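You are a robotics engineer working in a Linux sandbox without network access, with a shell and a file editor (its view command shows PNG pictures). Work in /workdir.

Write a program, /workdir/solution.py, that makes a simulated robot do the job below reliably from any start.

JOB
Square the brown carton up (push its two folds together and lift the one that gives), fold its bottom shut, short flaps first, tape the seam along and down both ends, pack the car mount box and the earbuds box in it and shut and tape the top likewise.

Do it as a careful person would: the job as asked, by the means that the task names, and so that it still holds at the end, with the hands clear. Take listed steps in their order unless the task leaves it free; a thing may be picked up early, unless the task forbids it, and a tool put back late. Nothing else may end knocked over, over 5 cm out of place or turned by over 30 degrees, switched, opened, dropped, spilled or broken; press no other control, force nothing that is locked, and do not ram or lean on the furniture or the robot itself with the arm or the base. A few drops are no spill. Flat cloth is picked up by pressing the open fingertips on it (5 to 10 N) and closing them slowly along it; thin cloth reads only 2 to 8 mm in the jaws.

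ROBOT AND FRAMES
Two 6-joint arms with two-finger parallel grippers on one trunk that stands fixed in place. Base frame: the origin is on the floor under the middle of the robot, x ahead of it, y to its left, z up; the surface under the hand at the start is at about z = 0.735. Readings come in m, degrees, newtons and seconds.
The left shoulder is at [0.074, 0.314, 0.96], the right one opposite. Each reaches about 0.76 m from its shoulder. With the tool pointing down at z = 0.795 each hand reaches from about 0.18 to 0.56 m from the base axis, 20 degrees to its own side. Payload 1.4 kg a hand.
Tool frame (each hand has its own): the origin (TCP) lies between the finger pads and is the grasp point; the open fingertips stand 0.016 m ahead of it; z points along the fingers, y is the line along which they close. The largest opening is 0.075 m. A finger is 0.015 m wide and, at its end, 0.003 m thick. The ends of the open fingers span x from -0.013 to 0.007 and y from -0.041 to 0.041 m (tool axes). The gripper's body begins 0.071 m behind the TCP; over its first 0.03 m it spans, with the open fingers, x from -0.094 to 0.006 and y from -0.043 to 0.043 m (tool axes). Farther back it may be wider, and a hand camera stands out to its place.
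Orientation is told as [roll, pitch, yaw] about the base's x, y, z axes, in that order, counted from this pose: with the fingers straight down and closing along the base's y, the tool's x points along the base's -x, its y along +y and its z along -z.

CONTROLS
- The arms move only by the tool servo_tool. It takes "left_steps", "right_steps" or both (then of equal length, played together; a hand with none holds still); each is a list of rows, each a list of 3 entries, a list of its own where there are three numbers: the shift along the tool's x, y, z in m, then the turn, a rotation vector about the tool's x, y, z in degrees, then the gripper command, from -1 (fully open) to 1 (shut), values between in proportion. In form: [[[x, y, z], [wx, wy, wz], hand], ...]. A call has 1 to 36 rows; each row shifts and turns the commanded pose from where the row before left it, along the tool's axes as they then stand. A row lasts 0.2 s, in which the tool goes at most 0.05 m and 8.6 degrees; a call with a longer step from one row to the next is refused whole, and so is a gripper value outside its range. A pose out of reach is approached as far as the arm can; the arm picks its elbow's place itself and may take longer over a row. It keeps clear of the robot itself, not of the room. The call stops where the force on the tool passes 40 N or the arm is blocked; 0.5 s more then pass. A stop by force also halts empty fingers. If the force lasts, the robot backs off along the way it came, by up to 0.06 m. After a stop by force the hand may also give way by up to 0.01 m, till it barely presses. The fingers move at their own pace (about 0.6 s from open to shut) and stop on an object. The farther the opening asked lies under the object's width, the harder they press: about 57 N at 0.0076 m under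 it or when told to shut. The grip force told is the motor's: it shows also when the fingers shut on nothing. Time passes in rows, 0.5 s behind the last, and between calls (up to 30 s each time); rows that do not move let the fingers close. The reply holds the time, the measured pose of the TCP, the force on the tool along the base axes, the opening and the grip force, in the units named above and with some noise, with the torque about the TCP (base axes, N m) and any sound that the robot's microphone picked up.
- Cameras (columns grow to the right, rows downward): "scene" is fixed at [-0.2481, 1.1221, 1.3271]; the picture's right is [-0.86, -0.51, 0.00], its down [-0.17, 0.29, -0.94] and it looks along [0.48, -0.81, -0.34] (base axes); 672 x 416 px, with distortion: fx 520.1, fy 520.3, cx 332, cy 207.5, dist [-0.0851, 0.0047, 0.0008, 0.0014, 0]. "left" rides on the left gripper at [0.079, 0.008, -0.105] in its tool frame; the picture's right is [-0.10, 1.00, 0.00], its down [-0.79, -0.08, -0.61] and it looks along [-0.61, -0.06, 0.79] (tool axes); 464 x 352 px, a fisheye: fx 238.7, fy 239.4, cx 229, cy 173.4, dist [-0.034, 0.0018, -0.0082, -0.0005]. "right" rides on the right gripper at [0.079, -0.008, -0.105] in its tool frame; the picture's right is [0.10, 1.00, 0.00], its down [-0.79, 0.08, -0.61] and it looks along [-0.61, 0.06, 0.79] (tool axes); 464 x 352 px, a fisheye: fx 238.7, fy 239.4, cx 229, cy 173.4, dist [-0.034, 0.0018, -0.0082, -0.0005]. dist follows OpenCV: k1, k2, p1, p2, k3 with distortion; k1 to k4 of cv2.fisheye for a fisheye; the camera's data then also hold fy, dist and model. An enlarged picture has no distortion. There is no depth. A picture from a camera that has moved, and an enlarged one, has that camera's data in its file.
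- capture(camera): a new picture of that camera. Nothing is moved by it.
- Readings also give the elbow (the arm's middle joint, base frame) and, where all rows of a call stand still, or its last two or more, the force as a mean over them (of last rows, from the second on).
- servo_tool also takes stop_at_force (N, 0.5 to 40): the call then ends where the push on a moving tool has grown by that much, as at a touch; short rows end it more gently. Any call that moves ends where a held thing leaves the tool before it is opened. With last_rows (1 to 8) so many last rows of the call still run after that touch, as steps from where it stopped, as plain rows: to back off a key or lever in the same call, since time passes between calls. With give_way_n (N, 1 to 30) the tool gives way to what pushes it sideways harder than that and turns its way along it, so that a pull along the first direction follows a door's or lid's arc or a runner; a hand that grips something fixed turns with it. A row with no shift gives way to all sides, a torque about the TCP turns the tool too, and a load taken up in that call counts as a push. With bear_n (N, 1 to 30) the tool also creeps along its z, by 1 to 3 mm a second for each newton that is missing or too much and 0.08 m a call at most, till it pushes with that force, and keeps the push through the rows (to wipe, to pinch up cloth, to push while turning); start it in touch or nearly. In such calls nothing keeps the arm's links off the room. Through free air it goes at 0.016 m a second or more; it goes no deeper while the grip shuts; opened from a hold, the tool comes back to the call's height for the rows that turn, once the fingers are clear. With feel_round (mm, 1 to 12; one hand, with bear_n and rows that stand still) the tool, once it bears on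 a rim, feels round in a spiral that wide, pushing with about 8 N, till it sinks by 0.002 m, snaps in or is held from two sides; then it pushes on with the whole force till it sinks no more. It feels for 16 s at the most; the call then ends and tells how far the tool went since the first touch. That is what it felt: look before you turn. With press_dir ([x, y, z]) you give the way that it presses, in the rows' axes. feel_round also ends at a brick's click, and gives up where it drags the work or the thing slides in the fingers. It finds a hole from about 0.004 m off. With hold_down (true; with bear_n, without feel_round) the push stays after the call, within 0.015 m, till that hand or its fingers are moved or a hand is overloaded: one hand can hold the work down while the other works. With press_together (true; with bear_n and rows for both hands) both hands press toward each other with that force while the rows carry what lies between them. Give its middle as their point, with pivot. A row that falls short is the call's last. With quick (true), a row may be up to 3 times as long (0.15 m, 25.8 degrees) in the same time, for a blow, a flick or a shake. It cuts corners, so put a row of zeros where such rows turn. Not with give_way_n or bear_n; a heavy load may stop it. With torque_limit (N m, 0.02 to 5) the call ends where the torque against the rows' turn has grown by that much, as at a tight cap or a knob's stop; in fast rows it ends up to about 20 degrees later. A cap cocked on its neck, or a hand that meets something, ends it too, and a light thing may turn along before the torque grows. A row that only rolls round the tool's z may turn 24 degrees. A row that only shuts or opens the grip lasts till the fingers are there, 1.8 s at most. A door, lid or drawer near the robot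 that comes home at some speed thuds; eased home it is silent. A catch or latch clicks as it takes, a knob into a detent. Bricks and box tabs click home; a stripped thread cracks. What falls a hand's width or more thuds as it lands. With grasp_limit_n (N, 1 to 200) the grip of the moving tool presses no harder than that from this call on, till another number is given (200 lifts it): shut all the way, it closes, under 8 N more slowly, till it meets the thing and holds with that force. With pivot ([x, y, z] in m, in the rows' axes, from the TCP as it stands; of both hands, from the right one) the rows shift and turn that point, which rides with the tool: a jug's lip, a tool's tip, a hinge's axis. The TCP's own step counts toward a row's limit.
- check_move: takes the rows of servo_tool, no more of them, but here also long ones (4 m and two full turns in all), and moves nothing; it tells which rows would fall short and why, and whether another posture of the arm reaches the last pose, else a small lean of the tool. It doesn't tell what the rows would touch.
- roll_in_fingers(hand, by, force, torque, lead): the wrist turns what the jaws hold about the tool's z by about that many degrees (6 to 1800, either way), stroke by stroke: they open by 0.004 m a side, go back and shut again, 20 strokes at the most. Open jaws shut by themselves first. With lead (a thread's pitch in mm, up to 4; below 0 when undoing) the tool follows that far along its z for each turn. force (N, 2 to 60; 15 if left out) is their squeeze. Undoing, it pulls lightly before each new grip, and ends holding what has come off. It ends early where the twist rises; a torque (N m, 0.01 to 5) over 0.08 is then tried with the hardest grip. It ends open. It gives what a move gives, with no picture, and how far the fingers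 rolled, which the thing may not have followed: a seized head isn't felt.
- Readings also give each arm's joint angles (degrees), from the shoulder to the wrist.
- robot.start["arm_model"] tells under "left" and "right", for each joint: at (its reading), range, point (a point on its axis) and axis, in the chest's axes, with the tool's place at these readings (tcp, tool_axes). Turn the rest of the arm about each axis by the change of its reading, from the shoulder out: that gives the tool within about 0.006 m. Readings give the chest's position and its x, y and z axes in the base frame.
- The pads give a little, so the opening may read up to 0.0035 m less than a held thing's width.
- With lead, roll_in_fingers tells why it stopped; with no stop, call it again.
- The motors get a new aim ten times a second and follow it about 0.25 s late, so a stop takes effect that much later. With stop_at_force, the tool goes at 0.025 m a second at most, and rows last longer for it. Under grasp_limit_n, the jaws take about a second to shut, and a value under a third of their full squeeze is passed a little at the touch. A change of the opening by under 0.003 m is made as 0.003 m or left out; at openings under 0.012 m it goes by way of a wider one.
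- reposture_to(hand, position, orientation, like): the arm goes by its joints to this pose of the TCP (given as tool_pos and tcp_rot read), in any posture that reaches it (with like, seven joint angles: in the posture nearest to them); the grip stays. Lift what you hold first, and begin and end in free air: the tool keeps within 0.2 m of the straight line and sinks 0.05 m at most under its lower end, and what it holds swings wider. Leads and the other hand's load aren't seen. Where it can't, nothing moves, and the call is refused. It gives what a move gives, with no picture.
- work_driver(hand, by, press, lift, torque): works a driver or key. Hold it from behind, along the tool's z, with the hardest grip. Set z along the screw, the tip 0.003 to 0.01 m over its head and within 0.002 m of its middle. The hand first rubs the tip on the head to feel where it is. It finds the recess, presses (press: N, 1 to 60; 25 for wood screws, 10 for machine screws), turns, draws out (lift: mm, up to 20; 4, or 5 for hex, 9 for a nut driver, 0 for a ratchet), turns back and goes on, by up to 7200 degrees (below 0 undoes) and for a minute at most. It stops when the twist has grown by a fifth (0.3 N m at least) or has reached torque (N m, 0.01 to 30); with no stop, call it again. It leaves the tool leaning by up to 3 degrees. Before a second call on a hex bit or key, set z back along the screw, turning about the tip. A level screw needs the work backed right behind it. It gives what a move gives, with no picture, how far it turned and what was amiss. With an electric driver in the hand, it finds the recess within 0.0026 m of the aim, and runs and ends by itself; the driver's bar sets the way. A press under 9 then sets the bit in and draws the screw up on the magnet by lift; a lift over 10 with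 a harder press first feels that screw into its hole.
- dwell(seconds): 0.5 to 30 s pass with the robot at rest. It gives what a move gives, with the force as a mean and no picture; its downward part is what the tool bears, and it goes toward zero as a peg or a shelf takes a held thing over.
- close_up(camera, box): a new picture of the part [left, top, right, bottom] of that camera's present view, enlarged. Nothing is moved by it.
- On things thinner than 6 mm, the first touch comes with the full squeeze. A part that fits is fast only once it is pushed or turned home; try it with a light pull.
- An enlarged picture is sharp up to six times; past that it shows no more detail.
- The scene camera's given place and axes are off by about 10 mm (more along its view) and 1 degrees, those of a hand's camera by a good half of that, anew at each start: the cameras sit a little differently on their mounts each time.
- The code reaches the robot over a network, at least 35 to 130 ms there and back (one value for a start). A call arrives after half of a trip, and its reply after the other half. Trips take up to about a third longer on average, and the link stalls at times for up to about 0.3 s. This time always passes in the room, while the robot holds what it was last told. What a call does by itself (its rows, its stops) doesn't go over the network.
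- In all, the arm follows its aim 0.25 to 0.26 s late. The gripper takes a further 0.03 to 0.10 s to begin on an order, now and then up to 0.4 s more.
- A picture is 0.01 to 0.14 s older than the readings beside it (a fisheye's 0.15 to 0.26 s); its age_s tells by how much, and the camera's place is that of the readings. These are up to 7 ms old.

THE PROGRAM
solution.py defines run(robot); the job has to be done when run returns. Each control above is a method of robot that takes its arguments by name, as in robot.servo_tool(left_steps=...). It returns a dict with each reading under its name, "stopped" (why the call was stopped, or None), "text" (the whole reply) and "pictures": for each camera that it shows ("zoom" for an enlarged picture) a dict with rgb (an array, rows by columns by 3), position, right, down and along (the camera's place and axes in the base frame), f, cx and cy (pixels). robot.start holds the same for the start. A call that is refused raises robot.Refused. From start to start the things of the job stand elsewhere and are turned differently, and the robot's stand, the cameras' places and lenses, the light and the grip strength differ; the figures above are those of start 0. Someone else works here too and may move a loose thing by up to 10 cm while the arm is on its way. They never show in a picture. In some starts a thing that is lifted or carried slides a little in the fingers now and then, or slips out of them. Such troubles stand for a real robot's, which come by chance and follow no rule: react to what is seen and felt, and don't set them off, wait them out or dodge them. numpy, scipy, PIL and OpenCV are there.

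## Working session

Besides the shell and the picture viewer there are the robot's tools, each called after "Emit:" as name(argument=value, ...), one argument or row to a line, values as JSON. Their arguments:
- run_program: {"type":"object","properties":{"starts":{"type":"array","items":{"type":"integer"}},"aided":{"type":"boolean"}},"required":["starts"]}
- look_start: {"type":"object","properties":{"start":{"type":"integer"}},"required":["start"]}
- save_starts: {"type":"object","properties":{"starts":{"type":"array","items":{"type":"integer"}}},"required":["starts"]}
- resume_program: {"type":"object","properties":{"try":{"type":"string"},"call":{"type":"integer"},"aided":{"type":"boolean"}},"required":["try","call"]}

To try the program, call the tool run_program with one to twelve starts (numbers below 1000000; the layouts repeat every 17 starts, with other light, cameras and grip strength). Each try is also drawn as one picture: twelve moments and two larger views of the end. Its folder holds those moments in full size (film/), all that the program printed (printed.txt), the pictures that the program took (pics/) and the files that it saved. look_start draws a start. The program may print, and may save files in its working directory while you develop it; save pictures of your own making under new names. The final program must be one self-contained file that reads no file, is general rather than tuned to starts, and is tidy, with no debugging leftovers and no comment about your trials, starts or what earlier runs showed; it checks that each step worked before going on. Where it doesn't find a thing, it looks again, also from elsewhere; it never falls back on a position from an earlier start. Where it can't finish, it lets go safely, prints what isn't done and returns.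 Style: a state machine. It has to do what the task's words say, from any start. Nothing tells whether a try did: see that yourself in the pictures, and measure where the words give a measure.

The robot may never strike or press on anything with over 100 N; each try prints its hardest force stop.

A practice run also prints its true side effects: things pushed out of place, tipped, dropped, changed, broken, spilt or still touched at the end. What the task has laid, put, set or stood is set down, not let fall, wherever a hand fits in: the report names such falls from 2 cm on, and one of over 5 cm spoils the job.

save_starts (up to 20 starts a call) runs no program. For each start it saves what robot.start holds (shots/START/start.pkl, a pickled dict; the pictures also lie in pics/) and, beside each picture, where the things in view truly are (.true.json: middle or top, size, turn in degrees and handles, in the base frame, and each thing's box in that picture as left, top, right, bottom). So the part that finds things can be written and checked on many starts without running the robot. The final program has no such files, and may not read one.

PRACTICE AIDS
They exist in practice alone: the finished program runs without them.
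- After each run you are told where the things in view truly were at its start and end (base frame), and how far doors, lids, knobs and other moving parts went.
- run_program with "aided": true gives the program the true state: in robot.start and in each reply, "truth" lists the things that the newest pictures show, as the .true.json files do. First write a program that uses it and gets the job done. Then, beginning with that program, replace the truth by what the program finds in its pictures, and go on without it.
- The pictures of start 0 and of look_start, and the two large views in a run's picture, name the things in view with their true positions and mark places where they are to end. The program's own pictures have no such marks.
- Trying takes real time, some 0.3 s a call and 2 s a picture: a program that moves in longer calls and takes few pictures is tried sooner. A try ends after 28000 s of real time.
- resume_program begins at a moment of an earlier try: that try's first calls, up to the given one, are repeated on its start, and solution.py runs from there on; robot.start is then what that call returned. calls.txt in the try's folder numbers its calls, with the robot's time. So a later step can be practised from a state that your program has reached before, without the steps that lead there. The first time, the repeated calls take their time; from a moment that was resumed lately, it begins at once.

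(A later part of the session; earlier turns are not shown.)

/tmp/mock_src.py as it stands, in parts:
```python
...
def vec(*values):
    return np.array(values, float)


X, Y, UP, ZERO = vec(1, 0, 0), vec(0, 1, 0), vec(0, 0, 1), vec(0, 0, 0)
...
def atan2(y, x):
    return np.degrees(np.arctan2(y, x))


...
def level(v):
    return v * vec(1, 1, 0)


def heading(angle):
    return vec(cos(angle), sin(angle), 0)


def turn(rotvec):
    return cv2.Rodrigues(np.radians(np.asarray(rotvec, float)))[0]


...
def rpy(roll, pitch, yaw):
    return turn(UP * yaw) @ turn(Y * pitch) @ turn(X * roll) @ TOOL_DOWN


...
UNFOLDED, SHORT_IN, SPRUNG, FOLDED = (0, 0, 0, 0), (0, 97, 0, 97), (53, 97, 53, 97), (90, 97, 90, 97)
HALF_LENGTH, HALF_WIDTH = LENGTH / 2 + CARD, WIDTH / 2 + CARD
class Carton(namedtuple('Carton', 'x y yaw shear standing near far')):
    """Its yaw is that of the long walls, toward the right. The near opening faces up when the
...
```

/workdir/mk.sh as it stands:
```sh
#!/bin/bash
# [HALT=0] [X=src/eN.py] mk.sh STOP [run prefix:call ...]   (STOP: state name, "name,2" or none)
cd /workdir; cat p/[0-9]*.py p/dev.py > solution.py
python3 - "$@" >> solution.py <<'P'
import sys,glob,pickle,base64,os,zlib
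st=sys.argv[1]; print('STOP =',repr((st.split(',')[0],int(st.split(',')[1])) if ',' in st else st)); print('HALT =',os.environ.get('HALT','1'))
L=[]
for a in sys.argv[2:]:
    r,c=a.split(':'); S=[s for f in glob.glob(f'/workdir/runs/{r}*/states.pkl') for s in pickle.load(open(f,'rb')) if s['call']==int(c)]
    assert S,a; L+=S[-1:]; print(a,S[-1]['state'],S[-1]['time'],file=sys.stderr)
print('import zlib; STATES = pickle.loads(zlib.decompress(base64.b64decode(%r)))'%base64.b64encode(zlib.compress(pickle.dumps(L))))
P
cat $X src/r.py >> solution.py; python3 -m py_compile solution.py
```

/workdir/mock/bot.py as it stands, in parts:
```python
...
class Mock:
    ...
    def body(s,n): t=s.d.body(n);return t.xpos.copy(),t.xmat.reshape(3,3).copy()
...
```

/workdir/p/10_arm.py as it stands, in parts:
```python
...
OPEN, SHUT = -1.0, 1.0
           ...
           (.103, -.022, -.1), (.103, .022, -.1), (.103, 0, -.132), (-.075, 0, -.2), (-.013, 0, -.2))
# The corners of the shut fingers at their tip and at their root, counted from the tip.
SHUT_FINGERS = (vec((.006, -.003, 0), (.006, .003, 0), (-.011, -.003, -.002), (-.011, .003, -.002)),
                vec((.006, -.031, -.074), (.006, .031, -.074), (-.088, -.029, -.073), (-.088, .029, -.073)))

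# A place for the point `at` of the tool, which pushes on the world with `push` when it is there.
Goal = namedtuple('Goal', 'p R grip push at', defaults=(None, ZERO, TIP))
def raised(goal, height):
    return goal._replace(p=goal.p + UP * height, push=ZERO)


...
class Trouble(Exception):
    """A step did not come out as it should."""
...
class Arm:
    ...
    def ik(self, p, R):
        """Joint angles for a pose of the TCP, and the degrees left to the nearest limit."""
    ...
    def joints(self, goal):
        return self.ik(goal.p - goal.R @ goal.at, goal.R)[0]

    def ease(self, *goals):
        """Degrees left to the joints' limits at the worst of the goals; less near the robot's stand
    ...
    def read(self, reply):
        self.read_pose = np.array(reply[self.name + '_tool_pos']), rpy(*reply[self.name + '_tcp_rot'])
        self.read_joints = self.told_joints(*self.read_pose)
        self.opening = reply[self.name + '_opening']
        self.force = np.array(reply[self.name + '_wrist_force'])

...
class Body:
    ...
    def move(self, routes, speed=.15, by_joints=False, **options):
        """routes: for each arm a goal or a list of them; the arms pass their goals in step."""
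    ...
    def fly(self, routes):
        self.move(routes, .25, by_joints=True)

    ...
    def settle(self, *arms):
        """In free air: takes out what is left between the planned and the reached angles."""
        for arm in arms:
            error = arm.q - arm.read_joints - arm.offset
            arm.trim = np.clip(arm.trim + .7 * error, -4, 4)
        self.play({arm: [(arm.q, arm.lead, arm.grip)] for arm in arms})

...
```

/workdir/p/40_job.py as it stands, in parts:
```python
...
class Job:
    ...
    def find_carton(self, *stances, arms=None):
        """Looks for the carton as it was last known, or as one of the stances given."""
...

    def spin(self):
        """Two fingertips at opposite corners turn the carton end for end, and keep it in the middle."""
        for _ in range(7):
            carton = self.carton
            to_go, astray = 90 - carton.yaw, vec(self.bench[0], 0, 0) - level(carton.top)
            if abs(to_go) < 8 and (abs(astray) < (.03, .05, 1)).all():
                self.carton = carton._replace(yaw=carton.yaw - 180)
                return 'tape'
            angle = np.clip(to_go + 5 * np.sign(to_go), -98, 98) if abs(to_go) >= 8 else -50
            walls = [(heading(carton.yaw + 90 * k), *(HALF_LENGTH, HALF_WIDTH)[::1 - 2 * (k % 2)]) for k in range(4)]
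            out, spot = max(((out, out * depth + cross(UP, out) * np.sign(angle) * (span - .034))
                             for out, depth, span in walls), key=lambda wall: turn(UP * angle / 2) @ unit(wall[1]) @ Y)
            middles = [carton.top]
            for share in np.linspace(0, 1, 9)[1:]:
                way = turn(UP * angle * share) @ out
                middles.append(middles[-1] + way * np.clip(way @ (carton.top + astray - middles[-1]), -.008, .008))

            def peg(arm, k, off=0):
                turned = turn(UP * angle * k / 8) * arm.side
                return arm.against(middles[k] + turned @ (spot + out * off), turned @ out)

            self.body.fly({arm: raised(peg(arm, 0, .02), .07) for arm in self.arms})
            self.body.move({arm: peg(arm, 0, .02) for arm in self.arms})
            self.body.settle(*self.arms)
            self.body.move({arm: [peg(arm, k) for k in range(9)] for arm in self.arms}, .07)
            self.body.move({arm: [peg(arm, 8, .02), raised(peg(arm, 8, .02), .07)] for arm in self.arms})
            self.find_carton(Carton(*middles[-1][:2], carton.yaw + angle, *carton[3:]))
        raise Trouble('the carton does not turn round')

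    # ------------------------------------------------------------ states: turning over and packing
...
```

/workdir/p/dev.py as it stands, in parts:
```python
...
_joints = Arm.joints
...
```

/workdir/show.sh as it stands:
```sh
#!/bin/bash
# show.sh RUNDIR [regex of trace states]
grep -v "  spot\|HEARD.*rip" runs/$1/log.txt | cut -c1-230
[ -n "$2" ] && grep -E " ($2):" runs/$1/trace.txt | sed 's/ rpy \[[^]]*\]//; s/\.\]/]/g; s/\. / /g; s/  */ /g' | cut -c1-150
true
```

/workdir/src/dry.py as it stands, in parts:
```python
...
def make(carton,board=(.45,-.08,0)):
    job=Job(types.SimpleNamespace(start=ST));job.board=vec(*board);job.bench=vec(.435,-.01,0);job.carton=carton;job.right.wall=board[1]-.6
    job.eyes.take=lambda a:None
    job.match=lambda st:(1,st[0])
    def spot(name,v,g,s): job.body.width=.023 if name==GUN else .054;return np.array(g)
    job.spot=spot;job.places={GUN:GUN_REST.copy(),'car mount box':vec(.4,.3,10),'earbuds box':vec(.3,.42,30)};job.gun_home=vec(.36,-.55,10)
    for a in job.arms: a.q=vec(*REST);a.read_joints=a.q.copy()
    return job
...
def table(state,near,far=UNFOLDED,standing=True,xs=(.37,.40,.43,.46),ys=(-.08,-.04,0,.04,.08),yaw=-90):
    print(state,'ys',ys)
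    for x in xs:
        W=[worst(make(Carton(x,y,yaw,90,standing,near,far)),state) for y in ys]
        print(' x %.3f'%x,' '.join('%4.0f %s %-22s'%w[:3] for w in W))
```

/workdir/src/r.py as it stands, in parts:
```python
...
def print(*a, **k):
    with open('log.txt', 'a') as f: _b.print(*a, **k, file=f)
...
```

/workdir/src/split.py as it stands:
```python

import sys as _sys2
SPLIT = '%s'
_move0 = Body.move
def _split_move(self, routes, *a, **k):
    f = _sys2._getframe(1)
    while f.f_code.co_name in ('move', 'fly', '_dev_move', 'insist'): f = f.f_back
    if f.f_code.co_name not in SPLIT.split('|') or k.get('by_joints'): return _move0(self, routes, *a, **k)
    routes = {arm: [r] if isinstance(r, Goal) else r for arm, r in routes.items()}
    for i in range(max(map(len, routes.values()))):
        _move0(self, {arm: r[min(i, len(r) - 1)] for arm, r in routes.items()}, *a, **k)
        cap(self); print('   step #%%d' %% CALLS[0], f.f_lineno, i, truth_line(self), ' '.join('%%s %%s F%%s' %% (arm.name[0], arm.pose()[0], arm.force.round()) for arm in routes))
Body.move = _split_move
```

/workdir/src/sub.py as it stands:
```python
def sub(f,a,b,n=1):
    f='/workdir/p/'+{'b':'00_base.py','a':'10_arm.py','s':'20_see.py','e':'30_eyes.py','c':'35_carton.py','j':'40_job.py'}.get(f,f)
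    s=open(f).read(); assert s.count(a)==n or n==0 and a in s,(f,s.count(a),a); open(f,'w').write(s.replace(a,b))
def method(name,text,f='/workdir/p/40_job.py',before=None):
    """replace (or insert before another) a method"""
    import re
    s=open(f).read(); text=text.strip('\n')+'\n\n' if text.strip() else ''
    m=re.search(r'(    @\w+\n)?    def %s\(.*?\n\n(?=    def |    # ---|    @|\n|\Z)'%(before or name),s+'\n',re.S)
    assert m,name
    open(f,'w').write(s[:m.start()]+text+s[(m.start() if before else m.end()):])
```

```bash
cd /workdir && cat p/30_eyes.py p/dev.py src/r.py src/dry.py src/sub.py
```

```text
# ---------------------------------------------------------------- the hand cameras

FINGER = vec((-.008, 0, .016), (.006, 0, .016), (-.008, .003, .016), (.006, .003, .016), (-.014, 0, .011),
             (-.088, 0, -.057), (.006, 0, -.07), (.006, .031, -.058), (-.088, .029, -.057), (-.04, .017, -.012))
TIP_MARKS = vec((.0037, -.0398, .015), (.0037, .0398, .015))   # the open tips as the camera sees them
PALM = vec(*itertools.product((-.096, -.05, .008), (-.07, 0, .07), (-.058, -.1)))
BALL = vec(*(unit(v) for v in itertools.product((-1, 0, 1), repeat=3) if any(v)))


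class Eyes:
    """Takes pictures with the hand cameras and learns from them how the arms truly stand."""

    def __init__(self, body):
        self.body = body
        self.told, self.mount, self.grey = {}, {}, {}
        for arm in body.arms:
            view, (p, R) = View(body.robot.start['pictures'][arm.name]), arm.read_pose
            self.told[arm] = self.mount[arm] = R.T @ (view.eye - p), R.T @ view.axes, 1.0
            self.grey[arm] = np.ones(3)

    def take(self, arm):
        view = View(self.body.note(self.body.robot.capture(camera=arm.name))['pictures'][arm.name])
        place, axes, _ = self.told[arm]
        tool = view.axes @ axes.T
        view.arm, view.joints = arm, {other: other.read_joints for other in self.body.arms}
        view.joints[arm] = arm.told_joints(view.eye - tool @ place, tool)
        view.openings = {other: other.opening for other in self.body.arms}
        return self.place(view)

    def place(self, view):
        """Gives a view the camera's true pose and colours, and hides the robot in it."""
        view.eye, view.axes, view.zoom = self.camera(
            view, view.arm.offset, view.arm.shift, self.mount[view.arm])
        view.balance(self.grey[view.arm])
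        view.uncover()
        view.hidden[262:] = 1
        for arm, q in view.joints.items():
            p, R, joints, _ = arm.chain(q + arm.offset)
            for side in (-1, 1):
                view.hide(p + ((FINGER + Y * view.openings[arm] / 2) * vec(1, side, 1)) @ R.T)
            view.hide(p + PALM @ R.T)
            if arm is not view.arm:
                view.hide(p + np.r_[BALL * .03 + vec(.087, 0, -.116), BALL * .04 + vec(-.044, 0, -.12)] @ R.T)
                for a, b in zip(joints, [*joints[1:], p + R @ vec(-.044, 0, -.1)]):
                    view.hide(np.r_[a + BALL * .055, b + BALL * .055])
        return view

    @staticmethod
    def camera(view, offset, shift, mount):
        p, R = view.arm.fk(view.joints[view.arm] + offset)
        return p - view.arm.shift + shift + R @ mount[0], R @ mount[1], mount[2]

    def learn_grey(self, views):
        """The colour that the board has in each camera."""
        points = grid((.45, -.2, BOARD_TOP), (.13, .36, 0), (.02, .02, 1))[None]
        for arm in self.body.arms:
            self.grey[arm] = np.ones(3)
            seen = [self.place(view).look_at(points) for view in views if view.arm is arm]
            red, blue = np.concatenate([features[trusted][:, :2] for features, trusted in seen]).T
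            plain = red - blue < np.percentile(red - blue, 20) + .04
            red, blue = np.median(red[plain]), np.median(blue[plain])
            self.grey[arm] = vec(red, 1 - red - blue, blue)

    def find_tips(self, views):
        """The pixels of the two open fingertips, which stay dark while the rest changes."""
        light, tips = np.median([view.rgb.sum(2) for view in views], 0), []
        for x, y in views[0].project(TIP_MARKS, self.told[views[0].arm]).round().astype(int):
            patch = cv2.resize(light[y - 32:y + 32, x - 32:x + 32], None, fx=4, fy=4)
            parts = ndimage.label(patch < (np.percentile(patch, 3) + np.median(patch)) / 2)[0]
            rows, columns = np.nonzero(parts == np.bincount(parts[-1], parts[-1] > 0).argmax())
            top = rows < rows.min() + 24
            tips.append(vec(columns[top].mean(), rows[top].mean()) / 4 - .375 + (x - 32, y - 32))
        return np.array(tips)

    def calibrate(self, views):
        """Fits the arms' errors and the places of carton and board to views of those two.
        Gives the two places and the share of their edges that the poorest views show."""
        own = {arm: [view for view in views if view.arm is arm] for arm in self.body.arms}
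        tips = {arm: self.find_tips(own[arm]) for arm in own}
        self.learn_grey(views)
        views = [self.place(view) for view in views]
        places = grid((.44, -.15, -50), (.2, .26, 85), (.02, .02, 10))
        flat = places[coloured(views, flat_blocks(0, 0, 0), places).argmax()]

        def errors(x):
            return {arm: (e[:6], e[6:9], (eye + axes @ e[9:12], axes @ turn(e[12:15]), .992 + e[15]))
                    for (arm, (eye, axes, _)), e in zip(self.told.items(), x[:32].reshape(2, 16))}

        def tip_misses(x):
            return np.ravel([own[arm][0].project(TIP_MARKS, mount) - tips[arm]
                             for arm, (_, _, mount) in errors(x).items()]) / .6

        def poses(x):
            known = errors(x)
            return [self.camera(view, *known[view.arm]) for view in views]

        def build(x):
            return flat_blocks(*x[32:35]) + (board_blocks(*x[35:]) if len(x) > 35 else [])

        def adopt(x):
            for arm, (offset, shift, mount) in errors(x).items():
                arm.calibrate(offset, shift)
                self.mount[arm] = mount
            for view in views:
                self.place(view)

        spread = np.r_[[.5, .5, .5, 3, 3, 3, .012, .012, .012, .004, .004, .008, .6, .6, .6, .007] * 2,
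                       .1, .1, 20]
        guess = np.r_[np.zeros(32), flat]
        x = fit(views, build, poses, guess, spread, (34, 26, 20, 14, 10, 6, 4),
                extra=tip_misses, inner=False)[0]
        adopt(x)
        board = self.find_board(views)
        x, found = fit(views, build, poses, np.r_[guess, board], np.r_[spread, .1, .1, 20], (10, 7, 5, 3, 3),
                       start=np.r_[x, board], extra=tip_misses, inner=False)
        adopt(x)
        quality = np.percentile([support([e])[0] for e in found], 20)
        return self.oriented(views, x[32:35]), x[35:], quality

    @staticmethod
    def find_board(views):
        """The board is darker than the table all round its rim."""
        along = np.linspace(-.9, .9, 12)
        rim = np.concatenate([np.roll(np.c_[along, 0 * along + side], k, 1) for side in (-1, 1) for k in (0, 1)])
        places, score = grid((.46, -.2, 0), (.15, .22, 2), (.008, .008, 2)), 0
        for view in views:
            (inner, seen), (outer, seen_too) = (
                view.look_at(moved(np.c_[rim * (vec(.23, .49) + out), 0 * rim[:, 0] + BOARD_TOP], places))
                for out in (-.009, .009))
            plain = likeness(inner, COLOURS['board']) * likeness(outer, COLOURS['table']) * seen * seen_too
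            score += (np.clip(outer[..., 2] - inner[..., 2], -.1, .25) * plain).sum(1)
        return places[score.argmax()]

    @staticmethod
    def oriented(views, flat):
        """The flat carton's place with the yaw that puts its short upper wall where the slots say."""
        lines = grid((-.035, 0, BOARD_TOP + .011), (.012, .115, 0), (.002, .01, 1))
        lines = lines[abs(lines[:, 1]) > .06]
        places, dark = np.array([flat, flat + vec(0, 0, 180)]), 0
        for view in views:
            features, trusted = view.look_at(moved(lines, places))
            light, seen = features[..., 2].reshape(2, -1, 13), trusted.reshape(2, -1, 13).all(2)
            dark += ((np.median(light, 2) - light.min(2)) * seen).sum(1)
        x, y, yaw = places[dark.argmax()]
        return vec(x, y, wrap(yaw + 90) - 90)

    @staticmethod
    def locate(views, build, guess, spread, spans):
        """Finds the thing build(x, y, yaw, ...) up to `spans` from the guess.
        Gives its numbers and the share of its edges that the views show."""
        guess, poses = np.array(guess, float), [(view.eye, view.axes, view.zoom) for view in views]
        places = grid(guess[:3], spans, (.01, .01, 10))
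        score = coloured(views, build(0, 0, 0, *guess[3:]), places)
        results = [(0, 0, guess)]
        for _ in range(12):
            best = places[score.argmax()]
            near = max(1, .3 / min(norm(view.eye - block.centre) for view in views for block in build(*best, *guess[3:])))
            x, found = fit(views, lambda x: build(*x), lambda x: poses, np.r_[best, guess[3:]],
                           [.02, .02, 12, *spread], np.int32(vec(13, 9, 6, 4, 4) * near))
            if coloured(views, build(0, 0, 0, *x[3:]), x[None, :3])[0] > 0:
                results.append((*support(found, 2.5 * near), x))
                if results[-1][0] > .88:
                    break
            score[(abs(places - best) < (.025, .025, 25)).all(1)] = -9
        quality, _, x = max(results, key=lambda result: result[1])
        return x, quality


# ---------------------------------------------------------------- DEV ONLY
import pickle, base64, time as _time
np.set_printoptions(precision=3, suppress=True, linewidth=220)
TRUTH = {}
def to_rpy(R): return Rotation.from_matrix(R @ TOOL_DOWN).as_euler('xyz', degrees=True)
_note = Body.note
def _dev_note(self, reply):
    _note(self, reply); self.last = reply
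    if 'truth' in reply:
        self.fresh = {t['name'].replace('brown carton ', ''): t for t in reply['truth'] or []}; TRUTH.update(self.fresh)
    if reply.get('heard'): print('HEARD', self.time, reply['heard'])
    if reply.get('stopped'): print('STOPPED', self.time, reply['stopped'])
    odd = [l for l in reply['text'].split('\n') if l and not l.startswith(('left_', 'right_', 'time_s', 'chest', 'heard', 'left joints allow', 'right joints allow', 'truth', 'stops so far', 'stopped'))]
    if odd and 'pictures' not in reply or odd and not reply['pictures']: print('TEXT', self.time, odd)
    return reply
Body.note = _dev_note
_joints = Arm.joints
_warned = set()
def _dev_joints(self, goal):
    q, m = self.ik(goal.p - goal.R @ goal.at, goal.R)
    key = (self.name, *np.round(goal.p / .04))
    if m < 2 and key not in _warned: _warned.add(key); print('!! reach', self.name, goal.p, to_rpy(goal.R).round(), q.round(), round(m, 1))
    return q
Arm.joints = _dev_joints
def _plain(v):
    if isinstance(v, Arm): return ('@arm', v.name)
    if isinstance(v, (Carton, Held)): return ('@' + type(v).__name__, [_plain(x) for x in v])
    if isinstance(v, dict): return ('@dict', [(_plain(k), _plain(x)) for k, x in v.items()])
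    if type(v) in (list, tuple): return type(v)(_plain(x) for x in v)
    return v
def _rich(v, job):
    if type(v) is tuple and len(v) == 2 and isinstance(v[0], str) and v[0][:1] == '@':
        if v[0] == '@arm': return getattr(job, v[1])
        if v[0] == '@dict': return {_rich(k, job): _rich(x, job) for k, x in v[1]}
        return globals()[v[0][1:]](*[_rich(x, job) for x in v[1]])
    if type(v) in (list, tuple): return type(v)(_rich(x, job) for x in v)
    return v
def _parts(job): return dict(job=job, eyes=job.eyes, left=job.left, right=job.right)
def dump_job(job):
    skip = ('body', 'eyes', 'left', 'right', 'arms', 'views')
    return {n: _plain({k: v for k, v in o.__dict__.items() if k not in skip and not callable(v)}) for n, o in _parts(job).items()}
def load_job(job, D):
    for n, o in _parts(job).items(): o.__dict__.update(_rich(D[n], job))
def cap(b, c='scene'): return b.note(b.robot.capture(camera=c))['pictures'][c]
def pin_project(cam, P):
    P = np.atleast_2d(P) - cam['position']
    x, y, z = P @ cam['right'], P @ cam['down'], P @ cam['along']
    d = cam.get('dist'); fy = cam.get('fy', cam['f'])
    if d is None: a, b = x/z, y/z
    elif cam['model'] == 'fisheye':
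        r = np.hypot(x, y) + 1e-12; t = np.arctan2(r, z); t2 = t*t
        k = t*(1+t2*(d[0]+t2*(d[1]+t2*(d[2]+t2*d[3]))))/r; a, b = x*k, y*k
    else:
        x, y = x/z, y/z; r2 = x*x+y*y; k = 1+r2*(d[0]+r2*(d[1]+r2*d[4]))
        a = x*k+2*d[2]*x*y+d[3]*(r2+2*x*x); b = y*k+d[2]*(r2+2*y*y)+2*d[3]*x*y
    return np.stack([cam['cx']+cam['f']*a, cam['cy']+fy*b], -1)
def zoom_at(b, cam, P, half=60):
    c = cap(b, cam); u, v = pin_project(c, P)[0]; H, W = c['rgb'].shape[:2]
    u = np.clip(u, half, W-half); v = np.clip(v, half, H-half)
    return b.note(b.robot.close_up(camera=cam, box=[int(x) for x in (u-half, v-half, u+half, v+half)]))
def true_carton(b):
    """centre, axes (x left->right, y toward top, z front->back), wall angle, flaps"""
    if type(b.robot).__name__ == 'Mock':
        p, R = b.robot.body('carton'); a = b.robot.d.joint('right wall').qpos[0]
        return p + R @ vec(0.075*np.cos(a), 0, 0.075*np.sin(a)), R, np.degrees(a), {}
    if 'brown carton' not in b.fresh or sum('wall' in k or 'flap' in k for k in b.fresh) < 3: cap(b)
    T = b.fresh
    if 'brown carton' not in T: return None
    a = next((T[k]['now'] if k != 'back wall' else 180-T[k]['now'] for k in ('right wall','left wall','back wall') if k in T), 90)
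    d = 0.0765*vec(cos(a), 0, sin(a))
    mid = {'front': -d, 'back': d, 'left': vec(-.112,0,0), 'right': vec(.112,0,0)}
    M, P = [mid['front']], [T['brown carton']['centre']]
    for w, c in mid.items():
        if w+' wall' in T: M.append(c); P.append(T[w+' wall']['centre'])
        for e, sg in (('top', 1), ('bottom', -1)):
            if f'{w} {e} flap' in T: M.append(c + vec(0, sg*(.051 if w in ('front','back') else .047), 0)); P.append(T[f'{w} {e} flap']['pivot'])
    M, P = np.array(M), np.array(P)
    R = Rotation.align_vectors(P-P.mean(0), M-M.mean(0))[0].as_matrix()
    ab = lambda n: ''.join(w[0] for w in n.split()[:2]) if not n.startswith('back') else 'k'+n.split()[1][0]
    return P.mean(0) - R @ M.mean(0), R, a, {ab(n): round(t['now']) for n, t in sorted(T.items()) if 'flap' in n and abs(t['now']) > .9}
def st(b, tag=''):
    c, R, a, f = true_carton(b)
    print(tag, 't=%.0f' % b.time, 'c', c, 'x', R[:,0].round(2), 'top', R[:,1].round(2), 'wall %.0f' % a, f)
    return c, R, a
def show(b, tag, *arms):
    for a in arms or b.arms:
        p, R = a.pose(); p1, R1 = a.fk(a.q)
        print(tag, 't=%.1f' % b.time, a.name[0], 'tip', p, 'rpy', to_rpy(R).round(), 'err', ((p - p1 - R1 @ TIP)*1000).round(), 'F', a.force, 'o', a.opening, 'q', a.read_joints.round())


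# ---- dev runner
import builtins as _b
def print(*a, **k):
    with open('log.txt', 'a') as f: _b.print(*a, **k, file=f)
CALLS = [0]
_note2 = Body.note
def _count(self, reply):
    CALLS[0] += 1
    return _note2(self, reply)
Body.note = _count
AIDED = [False]
SHOTS = []
_take = Eyes.take
def _dev_take(self, arm):
    v = _take(self, arm)
    SHOTS.append(dict(call=CALLS[0], lens={k: x for k, x in v.lens.items() if k != 'rgb'}, png=cv2.imencode('.png', v.lens['rgb'])[1], arm=arm.name,
                      joints={a.name: q for a, q in v.joints.items()}, openings={a.name: o for a, o in v.openings.items()}, truth=self.body.last.get('truth')))
    v.call = CALLS[0]
    return v
Eyes.take = _dev_take
def fmt(c): return '(%.3f %.3f yaw %.0f sh %.0f %s %s)' % (*c[:4], 'UP' if c.standing else 'ly', c.near)
def truth_line(b):
    if not AIDED[0]: return ''
    try: c, R, a, f = true_carton(b)
    except Exception: return 'no truth'
    return 'TRUE %s yaw %.0f top %s wall %.0f %s' % (c, atan2(R[1, 0], R[0, 0]), R[:, 1].round(2), a, f)
_match = Job.match
def _dev_match(self, stances):
    t = _time.process_time(); q, c = _match(self, stances)
    print('  see #%d q=%.2f' % (self.views[-1].call, q), fmt(c), '%.1fs' % (_time.process_time() - t), truth_line(self.body))
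    return q, c
Job.match = _dev_match
_spot = Job.spot
def _dev_spot(self, name, views, guess, spans):
    p = _spot(self, name, views, guess, spans); T = TRUTH.get(name) or next((t for k, t in TRUTH.items() if 'gun' in k and name == GUN), None)
    print('  spot #%d' % views[-1].call, name, p, T and (T.get('handles') and T['handles'][0] or T['centre'], T.get('yaw')))
    return p
Job.spot = _dev_spot
def run(robot):
    s0 = robot.start; AIDED[0] = 'truth' in s0
    found = [s for s in STATES if abs(s['time'] - s0['time_s']) < 1.5 and np.allclose(s['left'], s0['left_tool_pos'], atol=.004)] if s0['time_s'] > 0 else []
    if found:
        S = found[-1]; job = Job.__new__(Job); job.body = Body(robot); job.eyes = Eyes.__new__(Eyes); job.eyes.body = job.body
        job.left, job.right = job.arms = job.body.arms; load_job(job, S['job']); job.body.note(s0); state = S['state']; CALLS[0] = S['call']; TRUTH.update(S.get('truth', {}))
        for k, v in globals().get('DEFAULTS', {}).items(): job.__dict__.setdefault(k, v)
    else:
        assert s0['time_s'] == 0
        job, state = Job(robot), 'survey'; job.body.note(s0); CALLS[0] = 0
    b, saved, counts = job.body, [], {}
    def entered(name):
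        saved.append(dict(time=b.time, left=b.last['left_tool_pos'] if 'left_tool_pos' in b.last else b.left.read_pose[0], call=CALLS[0], state=name, job=dump_job(job), truth=dict(TRUTH)))
        pickle.dump(saved, open('states.pkl', 'wb')); pickle.dump(SHOTS, open('shots.pkl', 'wb'))
        print('== %s t=%.0f call %d' % (name, b.time, CALLS[0]))
    class Enough(BaseException): pass
    def wrapped(name):
        f = getattr(job, name)
        def g():
            entered(name); counts[name] = counts.get(name, 0) + 1
            if (name, counts[name]) == STOP or name == STOP: raise Enough
            try: return f()
            except Trouble as t:
                print('TROUBLE t=%.0f call %d' % (b.time, CALLS[0]), t)
                if HALT: raise Enough
                raise
        return g
    if 'experiment' in globals(): 
        try: experiment(job)
        finally: entered(state)
        return
    for name in STATE_NAMES: setattr(job, name, wrapped(name))
    try: job.run(state); entered('end')
    except Enough: pass
    finally: pickle.dump(SHOTS, open('shots.pkl', 'wb'))
STATE_NAMES = [n for n in 'survey make_room place_flat square ease_creases tip_up fold_short_flaps fold_long_flaps turn_gun tape spin turn_over pack return_gun'.split() + globals().get('MORE_STATES', []) if hasattr(Job, n)]
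import sys as _sys
_play = Body.play
def _dev_play(self, plans, **o):
    f = _sys._getframe(1)
    while f.f_code.co_name in ('move', 'fly', 'grip', 'settle', 'insist', 'play', '_dev_move'): f = f.f_back
    try: return _play(self, plans, **o)
    finally:
        with open('trace.txt', 'a') as out:
            for a, plan in plans.items():
                at = getattr(a, 'dev_at', TIP); p, R = a.pose(at); p1, R1 = a.fk(plan[-1][0])
                _b.print('#%d t=%.0f %s:%d %s n=%d' % (CALLS[0], self.time, f.f_code.co_name, f.f_lineno, a.name[0], len(plan)), 'p', p, 'rpy', to_rpy(R).round(), 'err', ((p - p1 - R1 @ at) * 1000).round(),
                         'rot', rotvec(R @ R1.T).round(), 'F', a.force.round(), 'o %.3f' % a.opening, 'L%d/%d' % (norm(a.command[0] - a.read_pose[0]) * 1000, norm(rotvec(a.command[1] @ a.read_pose[1].T))), file=out)
Body.play = _dev_play
_move = Body.move
def _dev_move(self, routes, *a, **k):
    for arm, r in routes.items(): arm.dev_at = (r if isinstance(r, Goal) else r[-1]).at
    return _move(self, routes, *a, **k)
Body.move = _dev_move
_load_job = load_job
def load_job(job, D):
    _load_job(job, D)
    if job.board is not None: job.right.wall = job.board[1] - .6
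"""kinematic dry run: margins of every planned point"""
import glob,pickle,types,sys,os
for f in sorted(glob.glob('/workdir/p/[0-9]*.py')): exec(open(f).read())
np.set_printoptions(precision=3,suppress=True,linewidth=220)
ST=pickle.load(open('/workdir/shots/0/start.pkl','rb'))
LOG=[]
_j=Arm.joints
def where():
    f=sys._getframe(2)
    while f and (f.f_code.co_name in('move','fly','leg','duration','<listcomp>','<genexpr>','<dictcomp>','joints','play','insist','settle','grip','max') ): f=f.f_back
    return '%s:%d'%(f.f_code.co_name,f.f_lineno)
def joints(s,g):
    LOG.append((s.ease(g),s.name[0],where(),g.p.round(3),angles(g.R).round(),_j(s,g).round()));return _j(s,g)
Arm.joints=joints
def play(s,plans,**o):
    for a,pl in plans.items():
        a.q,a.lead,a.grip=pl[-1];a.read_joints=a.q.copy();a.opening=(1-a.grip)/2*.075
        if o.get('grasp_limit_n') and a.grip==SHUT: a.opening=s.width
    s.time+=len(pl)*.2+.7;s.sounds+='rip'
Body.play=play;Body.wait=lambda s,t:setattr(s,'time',s.time+t)
def make(carton,board=(.45,-.08,0)):
    job=Job(types.SimpleNamespace(start=ST));job.board=vec(*board);job.bench=vec(.435,-.01,0);job.carton=carton;job.right.wall=board[1]-.6
    job.eyes.take=lambda a:None
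    job.match=lambda st:(1,st[0])
    def spot(name,v,g,s): job.body.width=.023 if name==GUN else .054;return np.array(g)
    job.spot=spot;job.places={GUN:GUN_REST.copy(),'car mount box':vec(.4,.3,10),'earbuds box':vec(.3,.42,30)};job.gun_home=vec(.36,-.55,10)
    for a in job.arms: a.q=vec(*REST);a.read_joints=a.q.copy()
    return job
def worst(job,state):
    del LOG[:]
    try: getattr(job,state)()
    except Trouble as t: print('T',t,end=' ')
    return min([l for l in LOG if 'find_c' not in l[2]],key=lambda l:l[0])
def table(state,near,far=UNFOLDED,standing=True,xs=(.37,.40,.43,.46),ys=(-.08,-.04,0,.04,.08),yaw=-90):
    print(state,'ys',ys)
    for x in xs:
        W=[worst(make(Carton(x,y,yaw,90,standing,near,far)),state) for y in ys]
        print(' x %.3f'%x,' '.join('%4.0f %s %-22s'%w[:3] for w in W))
def sub(f,a,b,n=1):
    f='/workdir/p/'+{'b':'00_base.py','a':'10_arm.py','s':'20_see.py','e':'30_eyes.py','c':'35_carton.py','j':'40_job.py'}.get(f,f)
    s=open(f).read(); assert s.count(a)==n or n==0 and a in s,(f,s.count(a),a); open(f,'w').write(s.replace(a,b))
def method(name,text,f='/workdir/p/40_job.py',before=None):
    """replace (or insert before another) a method"""
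    import re
    s=open(f).read(); text=text.strip('\n')+'\n\n' if text.strip() else ''
    m=re.search(r'(    @\w+\n)?    def %s\(.*?\n\n(?=    def |    # ---|    @|\n|\Z)'%(before or name),s+'\n',re.S)
    assert m,name
    open(f,'w').write(s[:m.start()]+text+s[(m.start() if before else m.end()):])
```

```bash
cd /workdir && ./show.sh 078_start3 "spin" | head -120; cat split.sh; cat src/split_now.py | head -30
```

```text
== spin t=738 call 459
  see #467 q=0.81 (0.461 0.000 yaw -6 sh 88 UP (90, 97, 90, 97)) 0.5s TRUE [ 0.466 -0.002  0.793] yaw 174 top [-0.  0.  1.] wall 88 {'kt': 90, 'ft': 91, 'lt': 101, 'rt': 100}
  see #475 q=0.79 (0.351 0.011 yaw 44 sh 90 UP (90, 97, 90, 97)) 0.5s TRUE [0.354 0.011 0.793] yaw -138 top [-0.  0.  1.] wall 88 {'kt': 90, 'ft': 91, 'lt': 101, 'rt': 100}
  see #483 q=0.84 (0.409 0.008 yaw 64 sh 87 UP (90, 97, 90, 97)) 0.5s TRUE [0.411 0.007 0.793] yaw -116 top [0. 0. 1.] wall 88 {'kt': 90, 'ft': 90, 'lt': 101, 'rt': 100}
  see #491 q=0.70 (0.409 0.001 yaw 84 sh 84 UP (90, 97, 90, 97)) 0.5s TRUE [0.411 0.002 0.793] yaw -96 top [ 0. -0.  1.] wall 88 {'kt': 90, 'ft': 90, 'lt': 101, 'rt': 100}
== tape t=788 call 491
#460 t=740 spin:1420 l n=7 p [0.537 0.018 0.895] err [-1 -1 5] rot [ 0 -0 0] F [-4 2 -1] o 0.000 L8/1
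#460 t=740 spin:1420 r n=7 p [ 0.289 -0.114 0.894] err [ 3 -1 3] rot [-0 0 0] F [ 2 -0 -0] o 0.000 L5/1
#461 t=742 spin:1421 l n=3 p [0.533 0.02 0.82 ] err [-5 1 -1] rot [0 0 0] F [ 2 -1 -1] o 0.000 L10/1
#461 t=742 spin:1421 r n=3 p [ 0.288 -0.111 0.822] err [2 1 2] rot [-0 0 0] F [ 1 -1 2] o 0.000 L7/0
#462 t=742 spin:1422 l n=1 p [0.539 0.017 0.828] err [ 1 -2 7] rot [-0 -1 0] F [-7 4 -1] o 0.000 L6/0
#462 t=742 spin:1422 r n=1 p [ 0.286 -0.112 0.82 ] err [ 1 1 -0] rot [-0 0 0] F [1 0 1] o 0.000 L6/0
#463 t=748 spin:1423 l n=26 p [0.38 0.089 0.833] err [14 -1 12] rot [-0 -3 1] F [4 1 1] o 0.000 L9/2
#463 t=748 spin:1423 r n=26 p [ 0.528 -0.096 0.82 ] err [-1 -1 -0] rot [0 0 0] F [-5 -4 1] o 0.000 L9/0
#464 t=750 spin:1424 l n=4 p [0.369 0.107 0.898] err [ 4 -2 8] rot [-0 -1 -0] F [-2 2 -2] o 0.000 L8/0
#464 t=750 spin:1424 r n=4 p [ 0.534 -0.111 0.894] err [4 3 4] rot [ 0 -0 1] F [2 2 0] o 0.000 L12/1
#468 t=754 spin:1420 l n=8 p [0.629 0.032 0.894] err [-1 3 3] rot [-0 -0 -0] F [-5 2 0] o 0.000 L6/1
#468 t=754 spin:1420 r n=8 p [ 0.308 -0.03 0.895] err [ 1 -1 4] rot [ 0 0 -0] F [-0 -1 2] o 0.000 L8/0
#469 t=756 spin:1421 l n=3 p [0.632 0.032 0.826] err [2 3 6] rot [-0 -0 -0] F [-1 1 2] o 0.000 L12/1
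#469 t=756 spin:1421 r n=3 p [ 0.306 -0.031 0.82 ] err [-1 -2 -0] rot [ 0 0 -0] F [0 1 2] o 0.000 L6/0
#470 t=757 spin:1422 l n=1 p [0.631 0.031 0.82 ] err [ 1 2 -1] rot [ 0 0 -0] F [0 1 1] o 0.000 L9/1
#470 t=757 spin:1422 r n=1 p [ 0.305 -0.031 0.818] err [-2 -2 -3] rot [-0 0 -0] F [ 0 -1 2] o 0.000 L3/0
#471 t=762 spin:1423 l n=26 p [0.407 0.125 0.828] err [15 -2 8] rot [ 0 -2 0] F [ 4 -1 -0] o 0.000 L10/1
#471 t=762 spin:1423 r n=26 p [ 0.495 -0.122 0.822] err [2 2 1] rot [ 0 -0 1] F [-5 -2 0] o 0.000 L6/0
#472 t=764 spin:1424 l n=4 p [0.393 0.145 0.894] err [ 1 -2 4] rot [ 0 -1 -0] F [-1 -1 -2] o 0.000 L10/0
#472 t=764 spin:1424 r n=4 p [ 0.494 -0.141 0.895] err [1 3 5] rot [ 0 -0 1] F [-1 -0 -2] o 0.000 L8/1
#476 t=768 spin:1420 l n=5 p [0.431 0.147 0.891] err [ 1 -2 0] rot [-0 -0 -0] F [-4 0 2] o 0.000 L4/1
#476 t=768 spin:1420 r n=5 p [ 0.273 -0.123 0.893] err [1 2 2] rot [-0 -0 0] F [2 0 1] o 0.000 L3/0
#477 t=770 spin:1421 l n=3 p [0.43 0.147 0.823] err [ 0 -2 2] rot [-0 -0 0] F [ 0 -0 2] o 0.000 L6/0
#477 t=770 spin:1421 r n=3 p [ 0.273 -0.124 0.824] err [1 1 3] rot [-0 -0 -0] F [-0 -0 2] o 0.000 L7/0
#478 t=770 spin:1422 l n=1 p [0.43 0.148 0.82 ] err [ 0 -1 -0] rot [-0 0 0] F [1 0 1] o 0.000 L6/0
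#478 t=770 spin:1422 r n=1 p [ 0.272 -0.125 0.821] err [-0 0 0] rot [-0 -0 0] F [0 0 1] o 0.000 L7/0
#479 t=775 spin:1423 l n=18 p [0.306 0.117 0.822] err [ 2 -5 1] rot [ 0 -0 -0] F [ 3 -2 0] o 0.000 L4/0
#479 t=775 spin:1423 r n=18 p [ 0.407 -0.129 0.818] err [-8 -2 -3] rot [-0 2 1] F [-6 -2 0] o 0.000 L6/1
#480 t=776 spin:1424 l n=4 p [0.305 0.14 0.894] err [ 3 -2 3] rot [-0 -1 0] F [ 0 0 -3] o 0.000 L7/0
#480 t=776 spin:1424 r n=4 p [ 0.419 -0.144 0.89 ] err [ 2 3 -0] rot [ 1 -0 1] F [ 0 0 -3] o 0.000 L7/1
#484 t=780 spin:1420 l n=6 p [0.432 0.161 0.89 ] err [-2 -0 -1] rot [-0 -0 -0] F [-1 -0 2] o 0.000 L5/1
#484 t=780 spin:1420 r n=6 p [ 0.383 -0.15 0.89 ] err [-1 -2 -1] rot [ 0 -0 0] F [ 0 -1 2] o 0.000 L6/1
#485 t=782 spin:1421 l n=3 p [0.433 0.161 0.82 ] err [ 0 -1 -1] rot [-0 -0 0] F [0 0 2] o 0.000 L5/1
#485 t=782 spin:1421 r n=3 p [ 0.384 -0.149 0.82 ] err [ 1 -0 -0] rot [ 0 -0 0] F [ 0 -1 2] o 0.000 L8/0
#486 t=783 spin:1422 l n=1 p [0.432 0.161 0.817] err [-1 0 -3] rot [-0 0 0] F [-4 1 0] o 0.000 L4/0
#486 t=783 spin:1422 r n=1 p [ 0.384 -0.149 0.82 ] err [ 1 -1 -0] rot [ 0 -0 0] F [-0 0 2] o 0.000 L8/0
#487 t=785 spin:1423 l n=10 p [0.357 0.123 0.824] err [ 4 -1 4] rot [ 1 -0 0] F [ 3 0 -1] o 0.000 L3/1
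#487 t=785 spin:1423 r n=10 p [ 0.461 -0.125 0.819] err [-3 -1 -1] rot [-1 1 0] F [-6 -4 0] o 0.000 L3/0
#488 t=787 spin:1424 l n=4 p [0.353 0.141 0.893] err [ 2 -3 3] rot [ 0 -0 -0] F [-1 1 -1] o 0.000 L10/0
#488 t=787 spin:1424 r n=4 p [ 0.468 -0.143 0.893] err [2 1 2] rot [-0 -0 0] F [-0 -1 -2] o 0.000 L7/1
#!/bin/bash
python3 -c "import sys; print(open('/workdir/src/split.py').read() % sys.argv[1])" "$1" > /workdir/src/split_now.py

import sys as _sys2
SPLIT = 'turn_over|tip_up'
_move0 = Body.move
def _split_move(self, routes, *a, **k):
    f = _sys2._getframe(1)
    while f.f_code.co_name in ('move', 'fly', '_dev_move', 'insist'): f = f.f_back
    if f.f_code.co_name not in SPLIT.split('|') or k.get('by_joints'): return _move0(self, routes, *a, **k)
    routes = {arm: [r] if isinstance(r, Goal) else r for arm, r in routes.items()}
    for i in range(max(map(len, routes.values()))):
        _move0(self, {arm: r[min(i, len(r) - 1)] for arm, r in routes.items()}, *a, **k)
        cap(self); print('   step #%d' % CALLS[0], f.f_lineno, i, truth_line(self), ' '.join('%s %s F%s' % (arm.name[0], arm.pose()[0], arm.force.round()) for arm in routes))
Body.move = _split_move
```

```bash
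cd /workdir && cat > /tmp/t1.py <<'E'
exec(open('/workdir/src/dry.py').read())
job=make(Carton(.435,0,-90,90,True,FOLDED,UNFOLDED)); a=job.left
for z in (.821,.87,.893,.94,.963):
    row=[]
    for r in (.25,.3,.35,.4,.45,.48,.5,.52,.54,.56,.58,.6):
        p=a.shoulder*vec(1,1,0)+heading(-30)*r+UP*z
        ok=[pt for pt in range(-20,60,2) if a.ease(Goal(p,rpy(0,-pt,-30)))>=6]
        row.append('%3d..%2d'%(ok[0],ok[-1]) if ok else '   --  ')
    print(z,*row)
E
python3 /tmp/t1.py
```

```text
0.821 -20..18 -20..34 -20..58 -12..58  -4..58   2..58   8..58  12..58  16..58  20..58  24..58  30..58
0.87 -20..38 -20..44 -14..58  -6..58   0..58   6..58  10..58  14..58  20..58  24..58  28..58  32..58
0.893 -20..46 -16..52 -10..58  -4..58   4..58   8..58  12..58  16..58  22..58  26..58  30..58  34..58
0.94 -12..58  -8..58  -2..58   2..58   8..58  14..58  18..58  22..58  26..58  30..58  34..58  38..58
0.963  -6..58  -4..58   2..58   6..58  12..58  16..58  20..58  24..58  28..58  32..58  36..58  40..58
```

```bash
cd /workdir && cat > /tmp/e.py <<'E'
exec(open('/workdir/src/sub.py').read())
sub('a','''# The corners of the shut fingers at their tip and at their root, counted from the tip.
SHUT_FINGERS = (vec((.006, -.003, 0), (.006, .003, 0), (-.011, -.003, -.002), (-.011, .003, -.002)),
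                vec((.006, -.031, -.074), (.006, .031, -.074), (-.088, -.029, -.073), (-.088, .029, -.073)))
''','')
method('against','''
    def against(self, rim, out, force=0, depth=.025):
        """A goal for the shut fingers to push on a wall from outside, `depth` below this point of its rim."""
        x, y, z = rim - self.shoulder
        R = rpy(0, -max(20, 25 + (np.hypot(x, y) - .5) * 210 + z * 100), atan2(y, x))
        overhang = depth * max(0, out @ R[:, 2] / -R[2, 2])
        return Goal(rim + out * (.004 + overhang) - UP * depth, R, SHUT, -out * force)
''',f='/workdir/p/10_arm.py')
method('spin','''
    def spin(self):
        """Two fingertips on the long walls turn the carton end for end, and keep it in the middle."""
        for _ in range(9):
            carton = self.carton
            to_go, astray = 90 - carton.yaw, vec(self.bench[0] - .01, 0, 0) - level(carton.top)
            if abs(to_go) < 7 and (abs(astray) < (.028, .05, 1)).all():
                self.carton = carton._replace(yaw=carton.yaw - 180)
                return 'tape'
            angle = np.clip(to_go, -62, 62) if abs(to_go) >= 7 else -45
            spot = carton.away * HALF_WIDTH + carton.left * np.sign(angle) * .07
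            side = np.sign(turn(UP * angle / 2) @ spot @ Y)
            middles, most = [carton.top], abs(angle) * 9e-5
            for share in np.linspace(0, 1, 9)[1:]:
                way = turn(UP * angle * share) @ carton.away
                middles.append(middles[-1] + way * np.clip(way @ (carton.top + astray - middles[-1]), -most, most))

            def peg(arm, k, off=0):
                turned = turn(UP * angle * k / 8) * arm.side * side
                return arm.against(middles[k] + turned @ (spot + carton.away * off), turned @ carton.away, 1.5 * (off == 0))

            self.body.fly({arm: raised(peg(arm, 0, .018), .055) for arm in self.arms})
            self.body.move({arm: peg(arm, 0, .018) for arm in self.arms})
            self.body.settle(*self.arms)
            self.body.move({arm: [peg(arm, k) for k in range(9)] for arm in self.arms}, .06)
            self.body.move({arm: [peg(arm, 8, .018), raised(peg(arm, 8, .018), .055)] for arm in self.arms})
            self.find_carton(Carton(*middles[-1][:2], carton.yaw + angle, *carton[3:]))
        raise Trouble('the carton does not turn round')
''')
E
python3 /tmp/e.py && cat > /tmp/t1.py <<'E'
exec(open('/workdir/src/dry.py').read())
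table('spin',FOLDED,UNFOLDED,xs=(.37,.40,.43,.46,.48),ys=(-.06,0,.06))
table('spin',FOLDED,FOLDED,xs=(.37,.40,.43,.46,.48),ys=(-.06,0,.06))
E
python3 /tmp/t1.py
```

```text
spin ys (-0.06, 0, 0.06)
 x 0.370    8 l spin:574                  8 l spin:574                 10 l spin:574              
 x 0.400    8 l spin:574                  8 l spin:575                  9 l spin:574              
 x 0.430    5 l spin:574                  8 l spin:574                  8 l spin:574              
 x 0.460    3 l spin:574                  7 l spin:574                  8 l spin:574              
 x 0.480    0 l spin:574                  7 l spin:574                  7 l spin:574              
spin ys (-0.06, 0, 0.06)
 x 0.370    5 r spin:575                  5 l spin:574                  6 l spin:578              
 x 0.400    4 l spin:574                  4 l spin:574                  7 l spin:574              
 x 0.430   -0 l spin:574                  4 l spin:574                  6 l spin:575              
 x 0.460   -3 l spin:574                  4 l spin:574                  4 l spin:574              
 x 0.480  -12 l spin:574                  3 l spin:574                  3 l spin:574              
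```

```bash
cd /workdir && cat > /tmp/e.py <<'E'
exec(open('/workdir/src/sub.py').read())
sub('a','''        return self.ik(goal.p - goal.R @ goal.at, goal.R)[0]

    def ease''','''        q, margin = self.ik(goal.p - goal.R @ goal.at, goal.R)
        if margin < -14:
            raise Trouble(f'the {self.name} hand does not reach {goal.p.round(2)}')
        return q

    def ease''')
sub('dev.py','''round(m, 1))
    return q''','''round(m, 1))
    return _joints(self, goal)''')
E
python3 /tmp/e.py; ./mk.sh tape 066_start3:203 074_start3:459; nproc
```

```text
2066_start3:203 spin 361.3
074_start3:459 spin 737.7
```

Emit:
resume_program(
  try="066_start3",
  call=203,
  aided=true,
)

```text
start 3: the program ran to its end; ended at 398 s after 24 calls; force stops 0; side effects: none; picture: runs/079_start3/film.png
truly, at the start (base frame, m): brown carton middle [0.328, -0.148, 0.743], turned -90.0 degrees; car mount box middle [0.257, 0.044, 0.765], turned -131.0 degrees; brown carton inside top [0.284, -0.148, 0.819], turned -90.0 degrees; earbuds box middle [0.46, 0.151, 0.757], turned 121.0 degrees; brown carton back wall middle [0.329, -0.298, 0.752], turned to 178.0 degrees (shut 90.0, open 0.0); packing board middle [0.378, -0.223, 0.738], turned -90.0 degrees; brown carton back bottom flap middle [0.24, -0.298, 0.752], turned to 0.0 degrees (shut 90.0, open 0.0); brown carton back top flap middle [0.417, -0.297, 0.752], turned to 0.0 degrees (shut 90.0, open 0.0); brown carton left wall middle [0.328, -0.113, 0.749], turned to 2.0 degrees (shut 90.0, open 0.0); brown carton front bottom flap middle [0.24, -0.148, 0.743], turned to 0.0 degrees (shut 90.0, open 0.0); brown carton front top flap middle [0.417, -0.148, 0.743], turned to 0.0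 degrees (shut 90.0, open 0.0); brown carton left bottom flap middle [0.243, -0.113, 0.749], turned to 0.0 degrees (shut 90.0, open 0.0); brown carton left top flap middle [0.413, -0.112, 0.749], turned to 0.0 degrees (shut 90.0, open 0.0); short pink lead middle [0.419, 0.588, 0.737]; narrow pink plug middle [0.502, 0.569, 0.739], turned -90.0 degrees; short blue lead middle [0.419, 0.673, 0.737]
truly, at the end (base frame, m): brown carton middle [0.519, 0.009, 0.867], turned 95.0 degrees; car mount box middle [0.243, 0.14, 0.765], turned -30.0 degrees; brown carton inside top [0.443, 0.003, 0.912], turned 95.0 degrees; earbuds box middle [0.462, 0.219, 0.757], turned 86.0 degrees; brown carton right bottom flap middle [0.435, 0.079, 0.914], turned to 91.0 degrees (shut 90.0, open 0.0); brown carton left bottom flap middle [0.45, -0.068, 0.914], turned to 90.6 degrees (shut 90.0, open 0.0); brown carton back bottom flap middle [0.403, 0.005, 0.918], turned to 90.1 degrees (shut 90.0, open 0.0); brown carton front bottom flap middle [0.481, 0.006, 0.918], turned to 90.3 degrees (shut 90.0, open 0.0); brown carton left wall middle [0.451, -0.106, 0.867], turned to 87.6 degrees (shut 90.0, open 0.0); brown carton right wall middle [0.433, 0.117, 0.867], turned to 87.6 degrees (shut 90.0, open 0.0); brown carton back wall middle [0.365, 0.002, 0.867], turned to 92.4 degrees (shut 90.0, open 0.0); brown carton left top flap middle [0.451, -0.106, 0.783], turned to -0.0 degrees (shut 90.0, open 0.0); brown carton right top flap middle [0.433, 0.117, 0.783], turned to 0.0 degrees (shut 90.0, open 0.0); brown carton back top flap middle [0.365, 0.002, 0.779], turned to 0.1 degrees (shut 90.0, open 0.0); packing board middle [0.379, -0.223, 0.738], turned -90.0 degrees; red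 tape gun middle [0.425, -0.36, 0.77], turned 55.0 degrees
truly, parts that move: brown carton back wall turns from 90 (shut) to 0 (open) degrees: 178 at the start, 92.4 to 178 on the way, 92.4 at the end; brown carton back bottom flap turns from 90 (shut) to 0 (open) degrees: 0 at the start, 0 to 90.3 on the way, 90.1 at the end; brown carton back top flap turns from 90 (shut) to 0 (open) degrees: 0 at the start, 0 to 0.9 on the way, 0.1 at the end; brown carton left wall turns from 90 (shut) to 0 (open) degrees: 2 at the start, 2 to 87.6 on the way, 87.6 at the end; brown carton front bottom flap turns from 90 (shut) to 0 (open) degrees: 0 at the start, 0 to 90.3 on the way, 90.3 at the end; brown carton front top flap turns from 90 (shut) to 0 (open) degrees: 0 at the start, -0.7 to 1.2 on the way, -0.5 at the end; brown carton left bottom flap turns from 90 (shut) to 0 (open) degrees: 0 at the start, 0 to 90.8 on the way, 90.6 at the end; brown carton left top flap turns from 90 (shut) to 0 (open) degrees: 0 at the start, 0 to 0 on the way, -0 at the end
```

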